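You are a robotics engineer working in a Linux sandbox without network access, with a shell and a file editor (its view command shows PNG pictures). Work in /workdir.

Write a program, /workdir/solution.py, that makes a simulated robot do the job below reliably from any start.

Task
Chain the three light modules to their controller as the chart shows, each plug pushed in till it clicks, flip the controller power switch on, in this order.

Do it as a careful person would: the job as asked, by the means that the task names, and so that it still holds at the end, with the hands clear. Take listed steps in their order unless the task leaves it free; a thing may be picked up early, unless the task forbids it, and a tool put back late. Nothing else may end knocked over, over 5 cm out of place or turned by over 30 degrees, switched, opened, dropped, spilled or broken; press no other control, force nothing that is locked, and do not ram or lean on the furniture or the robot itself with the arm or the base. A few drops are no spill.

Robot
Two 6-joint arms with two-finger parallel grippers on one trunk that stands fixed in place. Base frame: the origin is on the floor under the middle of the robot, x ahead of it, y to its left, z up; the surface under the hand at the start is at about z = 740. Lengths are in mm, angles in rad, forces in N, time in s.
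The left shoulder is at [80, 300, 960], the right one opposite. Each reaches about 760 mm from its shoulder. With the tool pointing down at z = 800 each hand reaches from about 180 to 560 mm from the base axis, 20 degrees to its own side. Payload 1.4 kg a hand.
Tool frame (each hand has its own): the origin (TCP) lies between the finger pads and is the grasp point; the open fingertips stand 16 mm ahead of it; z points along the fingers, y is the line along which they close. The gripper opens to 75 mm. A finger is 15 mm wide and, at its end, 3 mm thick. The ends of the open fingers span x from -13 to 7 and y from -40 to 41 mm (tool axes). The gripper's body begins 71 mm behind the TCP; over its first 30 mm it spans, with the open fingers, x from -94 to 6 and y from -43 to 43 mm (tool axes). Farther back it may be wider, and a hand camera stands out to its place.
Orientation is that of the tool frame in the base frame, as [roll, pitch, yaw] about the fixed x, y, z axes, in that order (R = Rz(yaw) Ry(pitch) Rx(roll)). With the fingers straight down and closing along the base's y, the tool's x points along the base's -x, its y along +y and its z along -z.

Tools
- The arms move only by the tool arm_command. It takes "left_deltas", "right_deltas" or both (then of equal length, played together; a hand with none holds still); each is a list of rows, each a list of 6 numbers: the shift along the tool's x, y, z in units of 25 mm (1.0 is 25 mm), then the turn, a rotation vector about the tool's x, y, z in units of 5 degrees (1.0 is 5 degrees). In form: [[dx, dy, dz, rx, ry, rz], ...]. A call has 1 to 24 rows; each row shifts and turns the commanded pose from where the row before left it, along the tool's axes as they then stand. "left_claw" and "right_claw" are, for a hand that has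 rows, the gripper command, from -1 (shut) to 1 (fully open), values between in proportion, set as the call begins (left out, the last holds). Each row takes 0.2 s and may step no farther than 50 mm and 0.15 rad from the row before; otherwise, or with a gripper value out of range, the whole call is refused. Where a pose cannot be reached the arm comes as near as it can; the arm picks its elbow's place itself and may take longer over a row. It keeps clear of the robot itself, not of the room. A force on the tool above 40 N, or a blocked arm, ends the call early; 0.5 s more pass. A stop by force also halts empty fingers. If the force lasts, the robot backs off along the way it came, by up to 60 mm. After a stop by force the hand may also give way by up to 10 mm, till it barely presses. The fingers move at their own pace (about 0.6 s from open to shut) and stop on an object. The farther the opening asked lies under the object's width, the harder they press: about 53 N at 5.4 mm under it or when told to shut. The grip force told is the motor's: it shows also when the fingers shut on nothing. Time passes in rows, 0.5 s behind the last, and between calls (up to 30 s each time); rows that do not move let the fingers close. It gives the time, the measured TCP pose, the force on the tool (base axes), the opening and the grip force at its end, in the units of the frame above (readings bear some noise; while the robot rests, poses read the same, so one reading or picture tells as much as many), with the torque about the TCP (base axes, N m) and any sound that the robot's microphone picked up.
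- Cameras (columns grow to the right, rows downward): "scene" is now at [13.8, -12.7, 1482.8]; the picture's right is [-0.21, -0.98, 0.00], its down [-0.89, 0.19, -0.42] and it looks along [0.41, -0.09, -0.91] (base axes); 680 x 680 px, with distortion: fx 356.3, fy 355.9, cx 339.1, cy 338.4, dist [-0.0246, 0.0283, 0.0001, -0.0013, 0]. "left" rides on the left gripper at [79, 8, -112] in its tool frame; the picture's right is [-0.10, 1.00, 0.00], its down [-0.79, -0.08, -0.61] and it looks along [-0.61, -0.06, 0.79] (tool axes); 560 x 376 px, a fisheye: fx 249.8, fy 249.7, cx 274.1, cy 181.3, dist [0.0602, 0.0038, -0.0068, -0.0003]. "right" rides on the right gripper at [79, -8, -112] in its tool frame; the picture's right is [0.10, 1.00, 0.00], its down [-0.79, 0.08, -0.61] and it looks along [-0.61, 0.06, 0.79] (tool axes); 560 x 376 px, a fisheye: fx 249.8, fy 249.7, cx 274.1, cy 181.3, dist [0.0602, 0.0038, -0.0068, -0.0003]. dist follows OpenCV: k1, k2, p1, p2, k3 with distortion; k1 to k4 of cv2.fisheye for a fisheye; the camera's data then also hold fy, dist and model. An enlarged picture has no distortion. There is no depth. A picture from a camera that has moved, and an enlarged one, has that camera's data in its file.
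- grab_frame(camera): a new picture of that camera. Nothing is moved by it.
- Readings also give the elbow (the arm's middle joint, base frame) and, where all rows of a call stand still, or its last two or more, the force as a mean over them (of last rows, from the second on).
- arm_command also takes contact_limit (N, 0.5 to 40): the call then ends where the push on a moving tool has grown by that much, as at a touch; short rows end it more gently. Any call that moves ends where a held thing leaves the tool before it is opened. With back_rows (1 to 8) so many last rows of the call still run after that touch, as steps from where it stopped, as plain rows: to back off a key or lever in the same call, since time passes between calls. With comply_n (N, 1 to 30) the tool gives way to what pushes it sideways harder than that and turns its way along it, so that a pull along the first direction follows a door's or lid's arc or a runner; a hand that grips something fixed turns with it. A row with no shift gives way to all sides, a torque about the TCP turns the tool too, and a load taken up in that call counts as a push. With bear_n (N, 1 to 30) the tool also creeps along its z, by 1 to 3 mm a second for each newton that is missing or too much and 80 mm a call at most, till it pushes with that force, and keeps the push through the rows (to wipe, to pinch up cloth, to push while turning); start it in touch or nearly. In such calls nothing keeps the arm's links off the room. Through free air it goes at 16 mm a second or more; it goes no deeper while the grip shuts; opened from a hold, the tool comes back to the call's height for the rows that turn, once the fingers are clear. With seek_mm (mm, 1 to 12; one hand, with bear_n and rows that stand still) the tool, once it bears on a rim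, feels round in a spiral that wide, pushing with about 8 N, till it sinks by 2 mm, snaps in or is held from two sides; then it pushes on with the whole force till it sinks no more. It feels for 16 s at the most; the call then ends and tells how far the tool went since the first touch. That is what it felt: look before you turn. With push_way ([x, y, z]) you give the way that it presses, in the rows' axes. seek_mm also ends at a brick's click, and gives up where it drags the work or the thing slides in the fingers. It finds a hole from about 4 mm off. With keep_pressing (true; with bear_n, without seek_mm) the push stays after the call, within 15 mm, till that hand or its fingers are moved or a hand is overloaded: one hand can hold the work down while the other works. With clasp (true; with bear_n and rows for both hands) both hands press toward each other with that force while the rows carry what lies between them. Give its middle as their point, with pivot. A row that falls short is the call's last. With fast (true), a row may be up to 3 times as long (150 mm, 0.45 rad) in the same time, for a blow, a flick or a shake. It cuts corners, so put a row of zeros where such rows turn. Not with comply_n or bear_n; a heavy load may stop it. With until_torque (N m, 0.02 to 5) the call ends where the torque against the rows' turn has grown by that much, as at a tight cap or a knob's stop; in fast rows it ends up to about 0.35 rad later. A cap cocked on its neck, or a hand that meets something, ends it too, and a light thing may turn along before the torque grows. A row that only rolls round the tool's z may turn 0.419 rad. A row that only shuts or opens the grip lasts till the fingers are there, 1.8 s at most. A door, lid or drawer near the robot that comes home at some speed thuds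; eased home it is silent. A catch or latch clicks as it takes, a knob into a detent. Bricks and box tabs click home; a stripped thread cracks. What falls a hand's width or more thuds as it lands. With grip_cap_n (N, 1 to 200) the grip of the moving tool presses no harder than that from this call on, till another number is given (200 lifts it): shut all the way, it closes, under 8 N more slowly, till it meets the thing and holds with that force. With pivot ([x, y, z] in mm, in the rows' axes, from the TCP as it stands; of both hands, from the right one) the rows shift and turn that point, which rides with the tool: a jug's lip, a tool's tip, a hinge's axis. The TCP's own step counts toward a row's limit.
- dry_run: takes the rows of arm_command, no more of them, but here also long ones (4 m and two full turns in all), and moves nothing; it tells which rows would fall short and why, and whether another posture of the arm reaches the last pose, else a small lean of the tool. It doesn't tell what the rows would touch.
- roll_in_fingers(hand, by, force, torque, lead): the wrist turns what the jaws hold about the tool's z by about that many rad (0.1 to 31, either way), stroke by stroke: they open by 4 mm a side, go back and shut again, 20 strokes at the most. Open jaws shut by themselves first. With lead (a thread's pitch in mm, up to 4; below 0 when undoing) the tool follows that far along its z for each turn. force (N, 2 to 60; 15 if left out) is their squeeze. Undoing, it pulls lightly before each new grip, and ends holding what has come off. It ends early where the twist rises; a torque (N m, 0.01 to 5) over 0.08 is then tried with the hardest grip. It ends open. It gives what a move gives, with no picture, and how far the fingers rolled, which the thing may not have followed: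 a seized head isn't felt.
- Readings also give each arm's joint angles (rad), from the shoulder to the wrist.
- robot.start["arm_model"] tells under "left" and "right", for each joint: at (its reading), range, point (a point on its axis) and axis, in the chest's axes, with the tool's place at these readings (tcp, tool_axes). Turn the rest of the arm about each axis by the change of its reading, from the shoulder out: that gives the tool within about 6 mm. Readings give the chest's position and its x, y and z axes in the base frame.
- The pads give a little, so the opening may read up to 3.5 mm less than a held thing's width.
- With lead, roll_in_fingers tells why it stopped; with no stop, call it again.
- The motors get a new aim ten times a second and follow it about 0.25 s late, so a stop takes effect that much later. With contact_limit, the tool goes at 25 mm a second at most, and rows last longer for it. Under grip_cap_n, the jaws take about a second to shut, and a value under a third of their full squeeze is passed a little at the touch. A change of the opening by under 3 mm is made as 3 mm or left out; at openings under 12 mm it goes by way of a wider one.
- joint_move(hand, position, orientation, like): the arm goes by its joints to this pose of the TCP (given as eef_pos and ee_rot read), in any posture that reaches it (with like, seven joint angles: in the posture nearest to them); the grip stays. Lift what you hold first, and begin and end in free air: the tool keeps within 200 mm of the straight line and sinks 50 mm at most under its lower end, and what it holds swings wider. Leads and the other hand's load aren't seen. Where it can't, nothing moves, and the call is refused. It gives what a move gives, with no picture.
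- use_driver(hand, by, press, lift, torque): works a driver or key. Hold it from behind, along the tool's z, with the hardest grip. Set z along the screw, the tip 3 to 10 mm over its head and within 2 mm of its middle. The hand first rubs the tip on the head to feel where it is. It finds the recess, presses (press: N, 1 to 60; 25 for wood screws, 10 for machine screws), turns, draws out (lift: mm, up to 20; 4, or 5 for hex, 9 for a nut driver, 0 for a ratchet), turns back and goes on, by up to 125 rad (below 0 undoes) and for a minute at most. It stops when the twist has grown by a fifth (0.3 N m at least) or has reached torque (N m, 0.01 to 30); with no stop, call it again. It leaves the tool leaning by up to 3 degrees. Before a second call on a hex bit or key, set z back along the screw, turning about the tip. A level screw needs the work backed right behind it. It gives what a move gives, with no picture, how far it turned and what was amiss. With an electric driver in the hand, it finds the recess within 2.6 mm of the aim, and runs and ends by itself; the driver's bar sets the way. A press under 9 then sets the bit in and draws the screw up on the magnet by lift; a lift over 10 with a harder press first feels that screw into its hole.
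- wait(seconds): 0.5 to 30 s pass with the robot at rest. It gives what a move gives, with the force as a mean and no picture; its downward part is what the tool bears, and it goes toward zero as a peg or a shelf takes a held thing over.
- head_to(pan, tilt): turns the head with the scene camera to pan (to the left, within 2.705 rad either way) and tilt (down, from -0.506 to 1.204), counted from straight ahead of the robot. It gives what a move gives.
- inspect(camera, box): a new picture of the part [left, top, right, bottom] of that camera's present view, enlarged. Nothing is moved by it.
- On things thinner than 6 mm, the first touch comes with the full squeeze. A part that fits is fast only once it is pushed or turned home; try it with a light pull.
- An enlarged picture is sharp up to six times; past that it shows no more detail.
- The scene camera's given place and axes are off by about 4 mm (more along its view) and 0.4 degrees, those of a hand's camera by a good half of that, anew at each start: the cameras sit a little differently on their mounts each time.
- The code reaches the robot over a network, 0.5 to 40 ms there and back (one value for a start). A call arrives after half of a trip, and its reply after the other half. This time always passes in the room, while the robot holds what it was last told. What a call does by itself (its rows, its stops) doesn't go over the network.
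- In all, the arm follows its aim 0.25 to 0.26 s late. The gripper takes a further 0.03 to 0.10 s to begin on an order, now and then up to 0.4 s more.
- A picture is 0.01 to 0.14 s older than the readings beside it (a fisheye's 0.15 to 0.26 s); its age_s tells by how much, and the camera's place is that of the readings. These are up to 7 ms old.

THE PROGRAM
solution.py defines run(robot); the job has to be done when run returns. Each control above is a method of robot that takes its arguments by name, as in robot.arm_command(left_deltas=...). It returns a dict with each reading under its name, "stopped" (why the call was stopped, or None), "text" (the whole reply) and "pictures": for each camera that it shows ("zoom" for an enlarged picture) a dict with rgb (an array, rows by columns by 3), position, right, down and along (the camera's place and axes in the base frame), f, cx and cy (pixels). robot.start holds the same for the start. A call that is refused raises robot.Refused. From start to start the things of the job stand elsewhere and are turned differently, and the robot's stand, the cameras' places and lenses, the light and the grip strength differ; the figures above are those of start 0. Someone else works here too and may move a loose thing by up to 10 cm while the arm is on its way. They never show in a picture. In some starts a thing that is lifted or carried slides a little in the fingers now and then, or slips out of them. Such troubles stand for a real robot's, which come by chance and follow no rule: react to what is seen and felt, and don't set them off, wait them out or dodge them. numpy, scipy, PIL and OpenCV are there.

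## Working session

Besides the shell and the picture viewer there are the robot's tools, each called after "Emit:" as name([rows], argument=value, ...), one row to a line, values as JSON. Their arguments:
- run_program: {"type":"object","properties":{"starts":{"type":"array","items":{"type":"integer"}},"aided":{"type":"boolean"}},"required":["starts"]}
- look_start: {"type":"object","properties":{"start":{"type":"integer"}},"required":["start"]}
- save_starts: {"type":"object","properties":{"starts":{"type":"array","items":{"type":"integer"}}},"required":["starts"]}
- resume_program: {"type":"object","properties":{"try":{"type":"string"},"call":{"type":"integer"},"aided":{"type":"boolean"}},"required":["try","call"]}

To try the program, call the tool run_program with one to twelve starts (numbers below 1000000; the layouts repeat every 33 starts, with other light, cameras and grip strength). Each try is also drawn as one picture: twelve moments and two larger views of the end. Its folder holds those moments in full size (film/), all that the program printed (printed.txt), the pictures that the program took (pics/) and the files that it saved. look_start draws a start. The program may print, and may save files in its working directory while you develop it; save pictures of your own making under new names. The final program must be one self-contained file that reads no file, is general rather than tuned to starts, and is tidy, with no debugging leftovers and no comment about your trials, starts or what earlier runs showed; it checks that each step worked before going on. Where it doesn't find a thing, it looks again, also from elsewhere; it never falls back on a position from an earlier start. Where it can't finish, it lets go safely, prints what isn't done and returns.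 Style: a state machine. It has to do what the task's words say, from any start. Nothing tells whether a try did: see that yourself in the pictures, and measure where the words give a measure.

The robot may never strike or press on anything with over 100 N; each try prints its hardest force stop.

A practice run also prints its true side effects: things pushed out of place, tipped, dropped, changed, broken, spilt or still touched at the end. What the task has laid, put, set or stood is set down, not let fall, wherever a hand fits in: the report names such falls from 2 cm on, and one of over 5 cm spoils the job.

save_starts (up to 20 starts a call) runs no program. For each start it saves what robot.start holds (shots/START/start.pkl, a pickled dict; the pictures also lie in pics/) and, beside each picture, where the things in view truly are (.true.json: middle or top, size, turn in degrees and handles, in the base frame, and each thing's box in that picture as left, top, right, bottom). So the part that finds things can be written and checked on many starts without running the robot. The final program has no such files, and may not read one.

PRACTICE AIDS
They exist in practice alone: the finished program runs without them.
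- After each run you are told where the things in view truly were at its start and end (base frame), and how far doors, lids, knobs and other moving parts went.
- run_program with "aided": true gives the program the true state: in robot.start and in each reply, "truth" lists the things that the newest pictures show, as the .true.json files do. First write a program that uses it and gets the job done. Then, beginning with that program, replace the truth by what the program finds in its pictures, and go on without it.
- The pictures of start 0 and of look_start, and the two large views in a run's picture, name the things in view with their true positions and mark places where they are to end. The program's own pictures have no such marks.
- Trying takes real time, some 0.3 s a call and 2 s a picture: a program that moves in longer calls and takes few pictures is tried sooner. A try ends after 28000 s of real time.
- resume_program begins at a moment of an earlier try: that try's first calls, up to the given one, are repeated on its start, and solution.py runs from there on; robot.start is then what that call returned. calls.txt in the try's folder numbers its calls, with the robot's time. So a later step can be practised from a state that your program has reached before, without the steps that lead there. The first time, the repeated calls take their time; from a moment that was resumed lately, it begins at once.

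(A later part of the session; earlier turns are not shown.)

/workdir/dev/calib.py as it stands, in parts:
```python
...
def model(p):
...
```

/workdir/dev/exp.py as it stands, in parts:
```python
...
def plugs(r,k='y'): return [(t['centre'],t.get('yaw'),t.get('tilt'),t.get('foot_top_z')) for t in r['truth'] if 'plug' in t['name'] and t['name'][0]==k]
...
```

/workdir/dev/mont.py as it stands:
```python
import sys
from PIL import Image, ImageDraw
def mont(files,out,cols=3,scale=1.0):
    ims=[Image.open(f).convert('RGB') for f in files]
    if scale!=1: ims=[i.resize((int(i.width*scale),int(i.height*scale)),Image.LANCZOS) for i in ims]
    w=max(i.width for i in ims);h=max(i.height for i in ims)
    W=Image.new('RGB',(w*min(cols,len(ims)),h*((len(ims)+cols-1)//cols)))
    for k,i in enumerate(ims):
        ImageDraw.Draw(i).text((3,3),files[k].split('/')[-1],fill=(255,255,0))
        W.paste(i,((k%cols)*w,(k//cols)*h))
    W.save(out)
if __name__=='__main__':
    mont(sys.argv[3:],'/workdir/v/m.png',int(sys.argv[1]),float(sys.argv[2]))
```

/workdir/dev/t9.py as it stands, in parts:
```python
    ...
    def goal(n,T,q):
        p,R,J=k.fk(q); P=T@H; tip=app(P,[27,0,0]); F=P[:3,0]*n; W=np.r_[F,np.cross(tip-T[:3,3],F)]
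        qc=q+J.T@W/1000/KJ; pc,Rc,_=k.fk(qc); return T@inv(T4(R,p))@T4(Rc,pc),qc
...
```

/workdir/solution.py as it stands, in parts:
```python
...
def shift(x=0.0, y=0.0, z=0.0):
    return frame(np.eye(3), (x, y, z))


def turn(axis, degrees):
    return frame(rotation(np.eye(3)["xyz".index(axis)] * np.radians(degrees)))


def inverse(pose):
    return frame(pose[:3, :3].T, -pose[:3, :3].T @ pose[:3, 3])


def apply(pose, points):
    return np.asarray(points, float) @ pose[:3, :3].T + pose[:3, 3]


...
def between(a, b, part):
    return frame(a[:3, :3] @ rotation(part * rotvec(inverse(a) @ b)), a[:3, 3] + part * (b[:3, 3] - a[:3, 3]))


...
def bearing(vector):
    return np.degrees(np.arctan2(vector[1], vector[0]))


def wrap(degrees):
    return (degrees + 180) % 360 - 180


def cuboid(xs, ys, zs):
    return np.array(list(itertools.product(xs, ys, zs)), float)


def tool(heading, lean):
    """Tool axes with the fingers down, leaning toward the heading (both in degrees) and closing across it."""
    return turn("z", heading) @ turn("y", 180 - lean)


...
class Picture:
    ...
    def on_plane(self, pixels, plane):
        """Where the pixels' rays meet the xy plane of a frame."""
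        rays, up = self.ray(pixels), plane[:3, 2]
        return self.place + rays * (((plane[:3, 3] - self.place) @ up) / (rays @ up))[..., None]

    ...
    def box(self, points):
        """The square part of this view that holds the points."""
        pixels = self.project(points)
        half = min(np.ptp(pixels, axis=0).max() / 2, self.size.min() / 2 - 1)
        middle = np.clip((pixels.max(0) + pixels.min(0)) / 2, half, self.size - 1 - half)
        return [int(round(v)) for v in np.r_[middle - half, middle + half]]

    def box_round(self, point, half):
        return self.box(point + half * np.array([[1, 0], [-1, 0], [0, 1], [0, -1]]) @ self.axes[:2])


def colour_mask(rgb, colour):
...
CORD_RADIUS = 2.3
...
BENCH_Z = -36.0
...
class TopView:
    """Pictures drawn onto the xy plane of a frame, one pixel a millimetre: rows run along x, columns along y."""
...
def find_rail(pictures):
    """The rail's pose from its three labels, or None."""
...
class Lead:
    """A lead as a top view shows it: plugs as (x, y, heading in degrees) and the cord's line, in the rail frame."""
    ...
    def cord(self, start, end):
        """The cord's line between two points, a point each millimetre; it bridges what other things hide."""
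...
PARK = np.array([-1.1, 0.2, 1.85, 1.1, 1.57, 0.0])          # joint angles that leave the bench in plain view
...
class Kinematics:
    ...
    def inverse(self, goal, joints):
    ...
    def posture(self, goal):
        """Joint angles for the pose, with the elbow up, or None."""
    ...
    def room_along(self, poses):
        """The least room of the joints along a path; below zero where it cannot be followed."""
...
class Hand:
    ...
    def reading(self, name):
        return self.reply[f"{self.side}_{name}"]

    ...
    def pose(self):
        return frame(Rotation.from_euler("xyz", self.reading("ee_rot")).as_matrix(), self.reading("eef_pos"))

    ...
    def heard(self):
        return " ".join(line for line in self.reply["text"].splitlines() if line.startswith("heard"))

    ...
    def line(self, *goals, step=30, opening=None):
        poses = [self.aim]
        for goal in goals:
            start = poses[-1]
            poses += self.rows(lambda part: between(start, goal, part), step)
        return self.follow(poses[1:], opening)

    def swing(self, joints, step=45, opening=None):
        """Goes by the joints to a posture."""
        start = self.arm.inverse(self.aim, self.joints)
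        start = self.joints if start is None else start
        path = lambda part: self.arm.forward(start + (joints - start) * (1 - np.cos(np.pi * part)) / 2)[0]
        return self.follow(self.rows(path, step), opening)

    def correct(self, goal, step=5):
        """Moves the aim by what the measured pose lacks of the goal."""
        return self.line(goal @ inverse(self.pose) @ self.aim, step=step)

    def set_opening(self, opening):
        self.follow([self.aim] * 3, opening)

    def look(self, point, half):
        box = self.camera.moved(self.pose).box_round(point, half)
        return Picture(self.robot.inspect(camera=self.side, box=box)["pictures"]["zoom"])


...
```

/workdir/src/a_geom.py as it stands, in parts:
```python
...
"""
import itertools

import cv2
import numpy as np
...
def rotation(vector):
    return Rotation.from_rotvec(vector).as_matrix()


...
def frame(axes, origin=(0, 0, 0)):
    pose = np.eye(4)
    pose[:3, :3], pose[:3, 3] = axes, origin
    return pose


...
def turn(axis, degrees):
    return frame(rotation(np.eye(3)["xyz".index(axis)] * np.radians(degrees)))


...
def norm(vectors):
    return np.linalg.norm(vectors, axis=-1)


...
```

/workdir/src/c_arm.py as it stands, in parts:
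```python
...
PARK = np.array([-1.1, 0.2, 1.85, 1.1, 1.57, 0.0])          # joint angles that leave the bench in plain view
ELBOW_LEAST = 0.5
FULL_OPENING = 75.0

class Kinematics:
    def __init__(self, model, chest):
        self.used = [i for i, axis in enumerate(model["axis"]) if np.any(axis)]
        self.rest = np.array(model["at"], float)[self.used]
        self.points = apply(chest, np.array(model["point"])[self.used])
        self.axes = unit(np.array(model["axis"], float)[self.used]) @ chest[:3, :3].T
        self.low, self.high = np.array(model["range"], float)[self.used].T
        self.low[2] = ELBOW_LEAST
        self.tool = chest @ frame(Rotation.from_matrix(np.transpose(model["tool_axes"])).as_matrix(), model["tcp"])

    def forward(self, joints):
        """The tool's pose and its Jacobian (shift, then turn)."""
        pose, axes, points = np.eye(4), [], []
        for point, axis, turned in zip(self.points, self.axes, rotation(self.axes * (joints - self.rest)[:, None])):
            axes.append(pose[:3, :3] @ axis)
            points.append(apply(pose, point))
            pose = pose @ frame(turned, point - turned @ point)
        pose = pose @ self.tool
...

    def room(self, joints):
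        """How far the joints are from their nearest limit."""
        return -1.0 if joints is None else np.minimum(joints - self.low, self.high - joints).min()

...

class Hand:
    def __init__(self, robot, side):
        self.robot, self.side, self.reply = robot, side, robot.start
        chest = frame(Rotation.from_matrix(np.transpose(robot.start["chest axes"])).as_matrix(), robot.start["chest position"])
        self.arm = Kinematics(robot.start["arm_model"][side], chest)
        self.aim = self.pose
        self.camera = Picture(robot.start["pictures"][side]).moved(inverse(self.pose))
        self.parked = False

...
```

View /workdir/v/m.png

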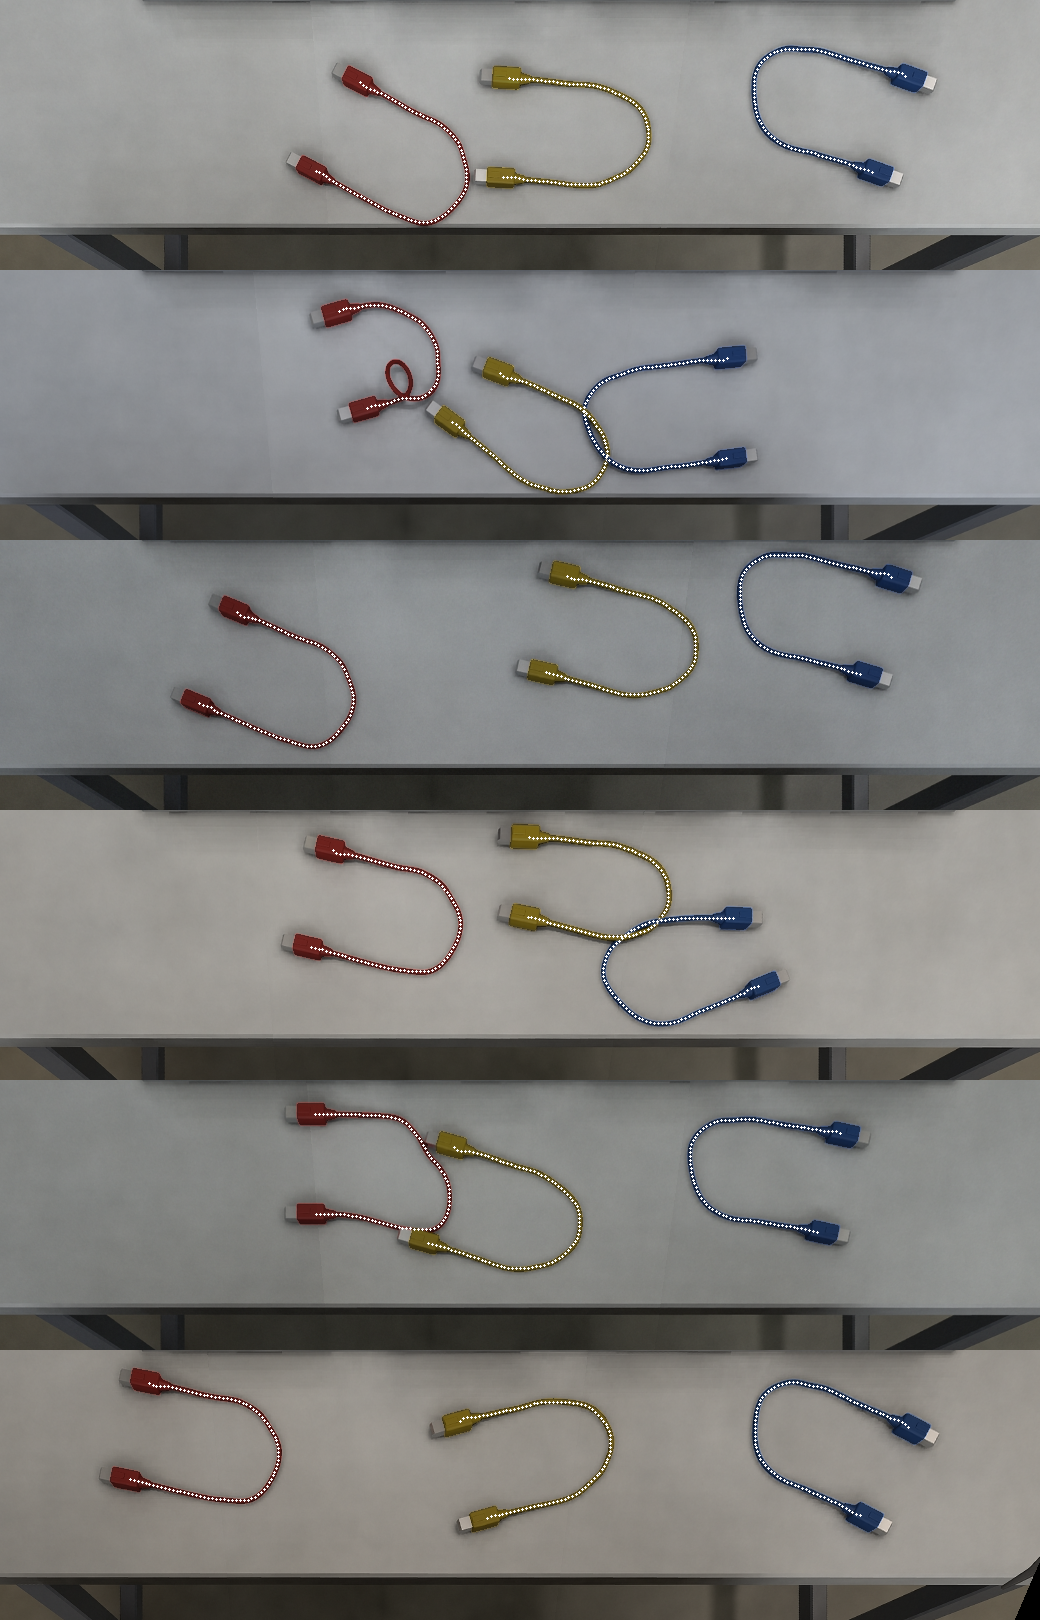

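```bash
cd /workdir && cat > dev/t12.py <<'E'
import pickle
np.set_printoptions(precision=1,suppress=True,linewidth=200)
def survey(robot,cam):
    return [Picture(robot.inspect(camera='scene',box=cam.box(cuboid((260,640),(y-210,y+210),(740,))))['pictures']['zoom']) for y in (300,-80,-460)]
def st(h,tag): print(tag,h.side,h.reply['clock'],h.pose[:3,3],'lag',h.pose[:3,3]-h.aim[:3,3],'op',h.reading('opening'),h.reading('grip_force'),h.reading('force'),h.reply['stopped'],h.heard())
def carry(robot,cam,hands,rail,lead,y,k):
    bench=rail@shift(z=BENCH_Z); line=lead.cord(*lead.plugs); i=len(line)//2; p=line[i]; t=bearing(line[i+8]-line[i-8])
    phi=bearing((lead.plugs[0]+lead.plugs[1])[:2]/2-p); phi=t+90 if abs(wrap(t+90-phi))<90 else t-90
    best=[]
    for h in hands:
        for hd in (t,t+180):
            for lean in (0,15,30):
                G=bench@shift(*p)@tool(hd,lean)@shift(-4*(lean>0),0,-16)
                up=shift(z=215)@G; rot=lambda a,x,z: bench@shift(x,y,z)@tool(hd-phi,lean)@shift(-4*(lean>0),0,-16)
                lay=[rot(0,-30,215)]+[rot(0,-30-180*np.sin(a),10+170*np.cos(a)) for a in np.linspace(0,np.pi/2,7)]
                path=[G,up,between(up,lay[0],.5)]+lay
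                best.append((h.arm.room_along(path),h,G,path,hd,lean))
    print([(round(b[0],2),b[1].side[0],round(b[4]),b[5]) for b in best if b[0]>0])
    room,h,G,path,hd,lean=max(best,key=lambda b:min(b[0],.2)-b[5]*.001)
    if room<0: print('no reach'); return
    h.swing(h.arm.posture(shift(z=120)@G),opening=24); h.line(shift(z=40)@G); st(h,'hover')
    P=apply(bench,[*p,CORD_RADIUS]); pic=h.look(P,50)
    m=colour_mask(pic.rgb,lead.colour); pts=pic.on_plane(np.argwhere(m)[:,::-1],bench@shift(z=CORD_RADIUS))
    F=bench@shift(*p)@turn('z',hd); q=apply(inverse(F),pts); q=q[(abs(q[:,0])<8)&(abs(q[:,1])<25)]
    dy=np.median(q[:,1]); print('cord off',dy,len(q),q[:,1].std())
    D=F@shift(y=dy)@inverse(F); G=D@G
    h.correct(shift(z=15)@G,step=10); st(h,'low'); h.correct(shift(z=-15)@G,step=8); st(h,'down'); h.look(P,40)
    h.set_opening(0); st(h,'shut'); h.look(P,40)
    h.line(D@path[1],step=15); st(h,'up'); h.look(h.pose[:3,3]-[0,0,80],130)
    h.line(path[3],step=15); st(h,'over'); robot.wait(seconds=1); robot.inspect(camera='scene',box=cam.box_round(h.pose[:3,3]-[0,0,80],150)); h.look(h.pose[:3,3]-[0,0,80],130)
    h.line(*path[4:7],step=12); st(h,'half'); h.look(h.pose[:3,3]+[50,0,-80],130)
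    h.line(*path[7:],step=12); st(h,'laid'); h.set_opening(30); h.line(shift(z=120)@h.aim); h.swing(PARK)
def run(robot):
    hands=[Hand(robot,h) for h in ('left','right')]
    for a in hands: a.swing(PARK)
    robot.head_to(pan=0,tilt=1.05); cam=Picture(robot.grab_frame(camera='scene')['pictures']['scene'])
    P=survey(robot,cam); rail=find_rail(P); ims=[]
    for k,(c,y) in enumerate((('red',130),('yellow',-57),('blue',-260),(None,0))):
        v=TopView(P,rail@shift(z=BENCH_Z+7),(-270,20),(-740,300)); ims.append(v.rgb[::-1,::-1]); cv2.imwrite('top.png',np.vstack(ims)[...,::-1])
        if not c: break
        l=Lead(TopView(P,rail@shift(z=BENCH_Z+7),(-270,0),(-740,300)),c); print(c,l.plugs)
        if len(l.plugs)==2: carry(robot,cam,hands,rail,l,y,k)
        P=survey(robot,cam)
    print(' '*3000)
E
cat src/[abc]_*.py dev/t12.py > solution.py
```

```text
(no output)
```

Emit:
run_program(starts=[0,21], aided=true)

```text
start 0: the program ran to its end; ended at 81 s after 58 calls; force stops 0; side effects: none; picture: runs/016_start0/film.png
truly, at the start (base frame, mm): yellow patch lead middle [371.0, -136.0, 743.0]; yellow plug middle [326.0, -40.0, 747.0], turned -3.0 degrees; yellow plug middle [426.0, -45.0, 747.0], turned -3.0 degrees; blue patch lead middle [409.0, -346.0, 743.0]; blue plug middle [426.0, -451.0, 747.0], turned 161.0 degrees; blue plug middle [331.0, -418.0, 747.0], turned 161.0 degrees; red patch lead middle [336.0, 43.0, 743.0]; red plug middle [335.0, 149.0, 747.0], turned -27.0 degrees; red plug middle [423.0, 103.0, 747.0], turned -27.0 degrees; controller power switch middle [555.0, 220.0, 819.0], turned to -7.0 degrees (shut -7.0, open 7.0); wiring chart middle [758.0, -177.0, 873.0], turned -87.0 degrees
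truly, at the end (base frame, mm): yellow patch lead middle [372.0, -140.0, 743.0]; yellow plug middle [324.0, -47.0, 747.0], turned -1.0 degrees; yellow plug middle [426.0, -45.0, 747.0], turned -3.0 degrees; blue patch lead middle [351.0, -111.0, 749.0]; blue plug middle [452.0, -93.0, 748.0], turned -108.0 degrees; blue plug middle [432.0, -169.0, 748.0], turned -96.0 degrees; red patch lead middle [349.0, 289.0, 743.0]; red plug middle [440.0, 334.0, 747.0], turned -92.0 degrees; red plug middle [445.0, 258.0, 747.0], turned -79.0 degrees; controller power switch middle [555.0, 220.0, 819.0], turned to -7.0 degrees (shut -7.0, open 7.0)
truly, parts that move: controller power switch turns from -7 (shut) to 7 (open) degrees: -7 at the start, -7 to -7 on the way, -7 at the end

start 21: the program ran to its end; ended at 9 s after 16 calls; force stops 0; side effects: none; picture: runs/016_start21/film.png
truly, at the start (base frame, mm): yellow patch lead middle [476.0, -207.0, 745.0]; yellow plug middle [447.0, -114.0, 748.0], turned -14.0 degrees; yellow plug middle [527.0, -114.0, 747.0], turned -2.0 degrees; blue patch lead middle [392.0, -251.0, 744.0]; blue plug middle [445.0, -328.0, 748.0], turned -180.0 degrees; blue plug middle [379.0, -355.0, 747.0], turned -158.0 degrees; red patch lead middle [445.0, 0.0, 743.0]; red plug middle [417.0, 103.0, 747.0], turned -13.0 degrees; red plug middle [515.0, 80.0, 747.0], turned -13.0 degrees; controller power switch middle [605.0, 170.0, 819.0], turned to -7.0 degrees (shut -7.0, open 7.0)
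truly, at the end (base frame, mm): yellow patch lead middle [476.0, -207.0, 745.0]; yellow plug middle [447.0, -114.0, 748.0], turned -14.0 degrees; yellow plug middle [527.0, -114.0, 747.0], turned -2.0 degrees; blue patch lead middle [392.0, -251.0, 744.0]; blue plug middle [445.0, -328.0, 748.0], turned -180.0 degrees; blue plug middle [379.0, -355.0, 747.0], turned -158.0 degrees; red patch lead middle [445.0, 0.0, 743.0]; red plug middle [417.0, 103.0, 747.0], turned -13.0 degrees; red plug middle [515.0, 80.0, 747.0], turned -13.0 degrees; controller power switch middle [605.0, 170.0, 819.0], turned to -7.0 degrees (shut -7.0, open 7.0)
truly, parts that move: controller power switch turns from -7 (shut) to 7 (open) degrees: -7 at the start, -7 to -7 on the way, -7 at the end
```

```bash
cd /workdir && for d in $(ls -d runs/* | tail -2); do echo $d; cat $d/printed.txt | cut -c1-200 | grep -v '^ *$' ; done; python3 dev/mont.py 2 0.8 runs/016_*/top.png
```

```text
runs/016_start0
red [array([-82.5, -59.7,  62. ]), array([-171.5,  -14.1,   62. ])]
[(np.float64(0.03), 'l', 330, 0), (np.float64(0.07), 'l', 330, 15), (np.float64(0.02), 'l', 330, 30)]
hover left 14.7 [312.1  -7.2 805.2] lag [ 3.5 -4.   8.5] op 24.1 0.0 [1.9, -2.1, 0.9] None 
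cord off -13.769184488131856 1557 1.4367526565698223
low left 16.1 [299.9 -12.1 768.5] lag [ 1.5 -1.   5.2] op 24.1 0.0 [-0.9, 2.0, 1.2] None 
down left 17.5 [300.8 -13.9 761. ] lag [ 0.4  0.3 24.5] op 23.9 0.1 [-5.1, 7.1, 15.2] None 
shut left 18.8 [297.1 -21.  761.1] lag [-3.3 -6.8 24.6] op 2.9 52.5 [-4.9, 4.8, 14.2] None 
up left 22.6 [301.  -14.7 963.2] lag [-0.9  0.5 -8.5] op 2.9 53.1 [-0.1, 0.2, -2.6] None 
over left 28.0 [474.7 289.3 973.5] lag [-0.  -1.   2.6] op 2.8 52.5 [2.5, -0.6, -0.2] None 
half left 32.4 [384.4 291.2 912.8] lag [-0.4  1.1 -0.2] op 2.8 53.4 [5.7, -0.3, 1.2] None 
laid left 36.1 [297.7 291.1 769.7] lag [2.8 1.5 4. ] op 2.9 52.9 [-0.3, 0.4, 2.0] None 
yellow [array([ -78.6, -209.3,   86. ]), array([-180.6, -211.1,   86. ])]
[]
no reach
blue [array([ -78. , -607.5, -108. ]), array([-172.7, -574.4, -108. ])]
[(np.float64(0.02), 'r', 354, 15), (np.float64(0.25), 'r', 354, 30)]
hover right 51.5 [ 423.  -295.4  802. ] lag [ 3.2 -0.1  4.9] op 24.1 0.0 [-0.3, -0.3, 2.5] None 
cord off 2.764778397436359 1290 1.4032756552762207
low right 52.9 [ 419.2 -293.2  771. ] lag [ 2.3 -0.7  3.7] op 24.1 0.0 [0.6, -1.4, 2.0] None 
down right 54.3 [ 420.7 -293.1  753.5] lag [ 2.9 -1.2 15.1] op 23.9 0.0 [-6.5, -1.9, 16.5] None 
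shut right 55.7 [ 422.  -284.8  753.4] lag [ 4.2  7.1 15. ] op 1.3 52.9 [-7.0, 0.4, 15.3] None 
up right 59.4 [ 418.2 -290.7  961.5] lag [ -1.9   1.9 -10.6] op 0.6 52.8 [-1.0, 0.0, -3.1] None 
over right 62.8 [ 474.8 -108.8  972.1] lag [ 0.1 -4.3  0.5] op 0.4 53.0 [-9.9, -2.4, -3.6] None 
half right 67.2 [ 384.5 -103.8  910.3] lag [-0.2  0.9 -3.4] op 0.4 53.0 [4.9, 1.7, 0.4] None 
laid right 71.0 [ 297.2 -103.7  770.9] lag [2.4 1.5 4.5] op 0.6 52.2 [-0.7, 0.4, 3.5] None 
runs/016_start21
red [array([-40.5, -32.9,  76. ]), array([-138.1,  -10.9,   76. ])]
[]
no reach
yellow [array([ -27.2, -228.5,   86. ]), array([-108.3, -227.8,   76. ])]
[]
no reach
blue [array([-108.8, -434.7,  -92. ]), array([-176.4, -462. ,  -66. ])]
[]
no reach
```

View /workdir/v/m.png

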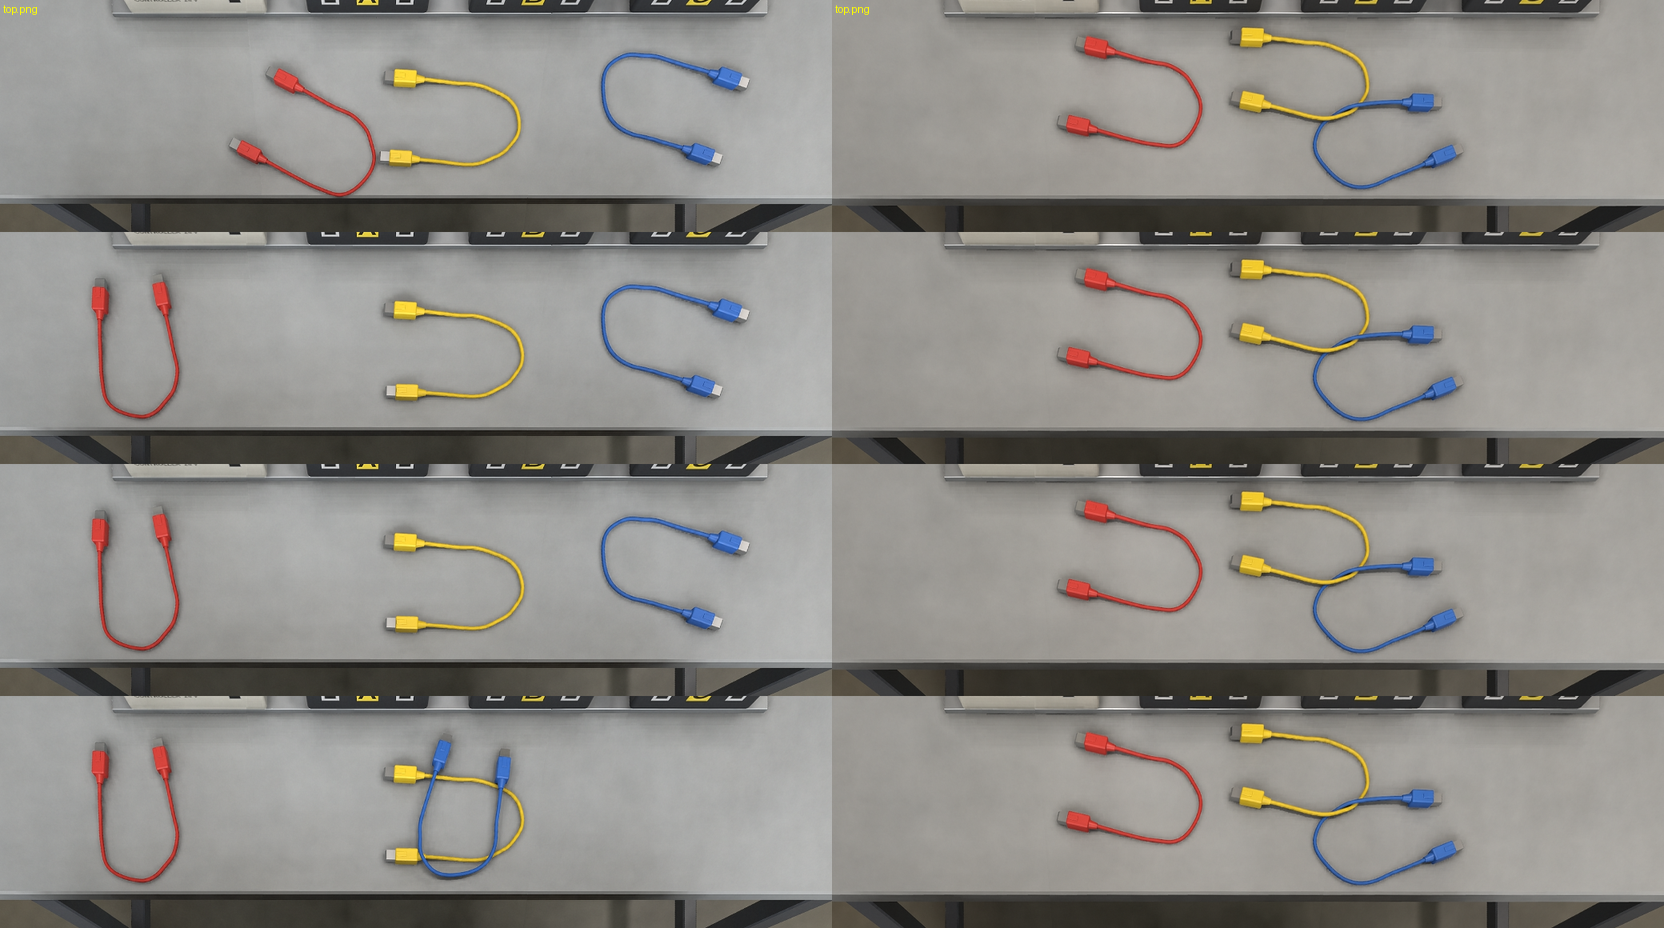

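```bash
cd /workdir && ls runs/016_start0/pics/*.png | tr '\n' ' ' | sed 's#runs/016_start0/pics/##g'; python3 dev/mont.py 4 0.7 $(ls runs/016_start0/pics/*_zoom.png | sed -n '5,10p;22,23p')
```

```text
000_left.png 000_right.png 000_scene.png 005_scene.png 006_zoom.png 007_zoom.png 008_zoom.png 012_zoom.png 015_zoom.png 018_zoom.png 020_zoom.png 024_zoom.png 025_zoom.png 027_zoom.png 035_zoom.png 036_zoom.png 037_zoom.png 038_zoom.png 039_zoom.png 040_zoom.png 044_zoom.png 047_zoom.png 050_zoom.png 052_zoom.png 056_zoom.png 057_zoom.png 059_zoom.png 067_zoom.png 068_zoom.png 069_zoom.png 
```

View /workdir/v/m.png

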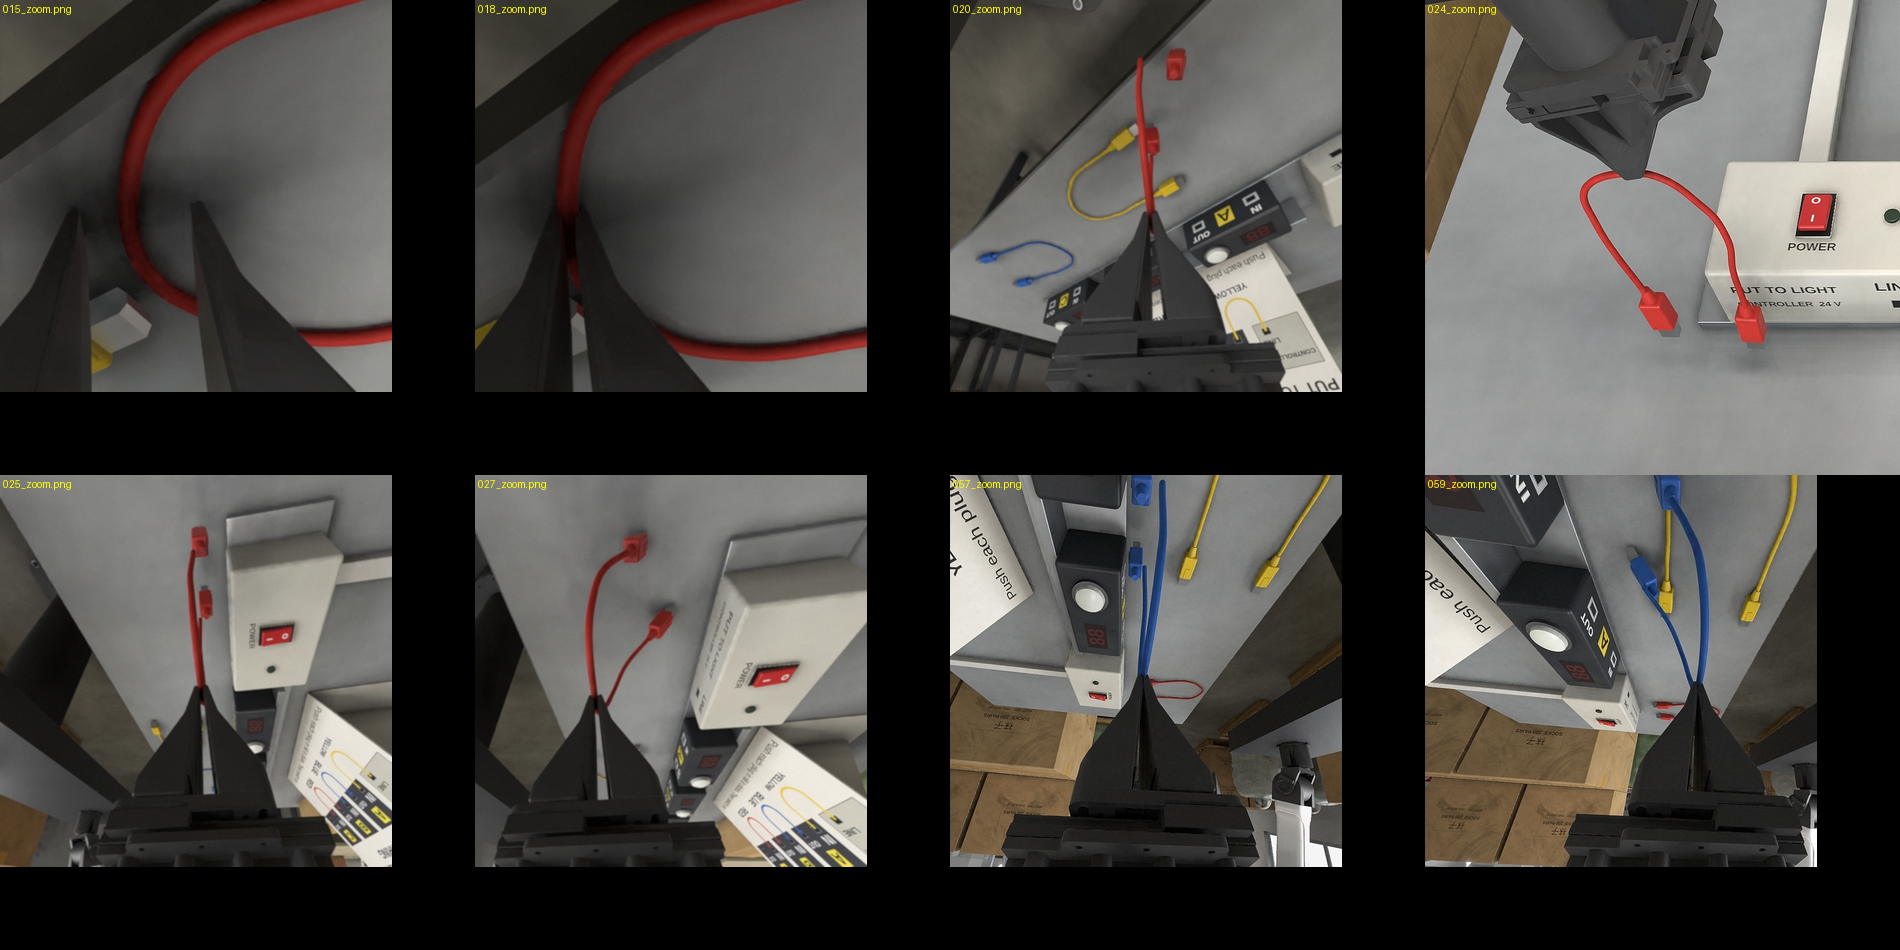

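```bash
cd /workdir
python3 - <<'E'
s=open('/workdir/src/c_arm.py').read()
a=s.index('    def room(self, joints):'); b=s.index('class Hand:')
s=s[:a]+'''    def angles(self, goal):
        """The arm's angles for a pose in closed form, with the elbow up, each from a zero of its own."""
        upper, fore, hand = self.links
        x, y, z = goal[:3, :3] @ self.wrist + goal[:3, 3] - self.points[0]
        base = math.atan2(y, x)
        c, s = math.cos(base), math.sin(base)
        axes = np.array([[c, s, 0], [-s, c, 0], [0, 0, 1]]) @ goal[:3, :3]
        pitch = math.atan2(axes[0, 2], axes[2, 2]) % (2 * math.pi)
        out = math.hypot(x, y) - self.shoulder[0] - hand * math.sin(pitch)
        up = z - self.shoulder[2] - hand * math.cos(pitch)
        elbow = math.acos(max(-1, min(1, (out ** 2 + up ** 2 - upper ** 2 - fore ** 2) / (2 * upper * fore))))
        lift = math.atan2(out, up) - math.atan2(fore * math.sin(elbow), upper + fore * math.cos(elbow))
        return np.array([base, lift, elbow, pitch - lift - elbow, math.asin(axes[1, 2]), math.atan2(axes[1, 0], axes[1, 1])])

    def posture(self, goal):
        return self.rest + self.senses * (self.angles(goal) - self.rest_angles)

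    def reaches(self, poses):
        """Whether the joints keep clear of their limits at all the poses."""
        return all(((joints > self.low) & (joints < self.high)).all() for joints in map(self.posture, poses))


'''+s[b:]
s=s.replace('''        self.low, self.high = np.array(model["range"], float)[self.used].T
''','''        self.low, self.high = (np.array(model["range"], float)[self.used] + [JOINT_MARGIN, -JOINT_MARGIN]).T
''')
s=s.replace('''model["tcp"])

''','''model["tcp"])
        wrist = self.points[5] + self.axes[5] * ((self.points[4] - self.points[5]) @ self.axes[5])
        self.wrist = apply(inverse(self.tool), wrist)
        self.shoulder = self.points[1] - self.points[0]
        self.links = norm(np.diff([*self.points[1:4], wrist], axis=0))
        self.rest_angles = self.angles(self.tool)
        self.senses = np.sign(self.angles(self.forward(self.rest + 0.1)[0]) - self.rest_angles)

''')
s=s.replace("ELBOW_LEAST = 0.5\n","JOINT_MARGIN = 0.08\nELBOW_LEAST = 0.6\n")
open('/workdir/src/c_arm.py','w').write(s)
s=open('/workdir/src/a_geom.py').read()
s=s.replace("import itertools\n","import itertools\nimport math\n")
s=s.replace('''    return frame(rotation(np.eye(3)["xyz".index(axis)] * np.radians(degrees)))
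''','''    i, j = {"x": (1, 2), "y": (2, 0), "z": (0, 1)}[axis]
    pose, c, s = np.eye(4), math.cos(math.radians(degrees)), math.sin(math.radians(degrees))
    pose[i, i], pose[i, j], pose[j, i], pose[j, j] = c, -s, s, c
    return pose
''')
open('/workdir/src/a_geom.py','w').write(s)
E
cat > dev/o3.py <<'E'
import glob,pickle,time
for f in sorted(glob.glob('src/[abc]_*.py')): exec(open(f).read())
np.set_printoptions(precision=2,suppress=True,linewidth=200)
class Rb: pass
rb=Rb(); rb.start=pickle.load(open('shots/14/start.pkl','rb'))
H=[Hand(rb,s) for s in ('left','right')]
rng=np.random.default_rng(0)
for h in H:
    e=[]
    for i in range(300):
        q=rng.uniform([-1,0,.6,-.5,.6,-2],[1,1.3,2.2,1.5,2.5,2]); T=h.arm.forward(q)[0]; e.append(h.arm.posture(T)-q)
    print(h.arm.links,h.arm.senses,np.percentile(np.abs(e),90,axis=0))
GRASP=shift(-8,0,10.5)@tool(0,38)
for fx in (506,556):
    print('insert',fx,[(y,''.join(h.side[0] for h in H if h.arm.reaches([shift(fx-14,y,776)@GRASP,shift(fx-60,y,776)@GRASP]))) for y in range(-500,301,50)])
for x in (350,440,490):
  for y in range(-450,301,150):
    print('grasp',x,y,[ (h.side[0],[a for a in range(-180,180,10) if h.arm.reaches([shift(x,y,747)@turn('z',a)@GRASP,shift(x,y,800)@turn('z',a)@GRASP])]) for h in H].__repr__().replace(', ',' ')[:0],end='')
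    for h in H:
        ok=[a for a in range(-180,180,10) if h.arm.reaches([shift(x,y,747)@turn('z',a)@GRASP,shift(x,y,800)@turn('z',a)@GRASP])]
        print(' ',h.side[0],(min(ok),max(ok)) if ok else None,end='')
    print()
E
python3 dev/o3.py
```

```text
[264.03 252.24  74.01] [-1.  1.  1.  1.  1. -1.] [0. 0. 0. 0. 0. 0.]
[263.99 252.25  73.92] [ 1.  1.  1.  1. -1.  1.] [0. 0. 0. 0. 0. 0.]
insert 506 [(-500, 'r'), (-450, 'r'), (-400, 'r'), (-350, 'r'), (-300, 'r'), (-250, 'r'), (-200, 'r'), (-150, 'r'), (-100, 'lr'), (-50, 'lr'), (0, 'lr'), (50, 'lr'), (100, 'lr'), (150, 'l'), (200, 'l'), (250, 'l'), (300, 'l')]
insert 556 [(-500, 'r'), (-450, 'r'), (-400, 'r'), (-350, 'r'), (-300, 'r'), (-250, 'r'), (-200, 'r'), (-150, 'r'), (-100, 'r'), (-50, 'lr'), (0, 'lr'), (50, 'lr'), (100, 'l'), (150, 'l'), (200, 'l'), (250, 'l'), (300, 'l')]
grasp 350 -450   l None  r (-120, 60)
grasp 350 -300   l None  r (-90, 90)
grasp 350 -150   l (-130, 20)  r (-60, 120)
grasp 350 0   l (-140, 50)  r (-50, 140)
grasp 350 150   l (-120, 60)  r (-20, 130)
grasp 350 300   l (-90, 90)  r None
grasp 440 -450   l None  r (-120, 70)
grasp 440 -300   l None  r (-90, 90)
grasp 440 -150   l (-100, 0)  r (-70, 120)
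grasp 440 0   l (-130, 50)  r (-50, 130)
grasp 440 150   l (-120, 70)  r (0, 100)
grasp 440 300   l (-90, 90)  r None
grasp 490 -450   l None  r (-110, 80)
grasp 490 -300   l None  r (-90, 90)
grasp 490 -150   l (-80, -20)  r (-80, 110)
grasp 490 0   l (-110, 40)  r (-40, 110)
grasp 490 150   l (-110, 80)  r (20, 80)
grasp 490 300   l (-90, 90)  r None
```

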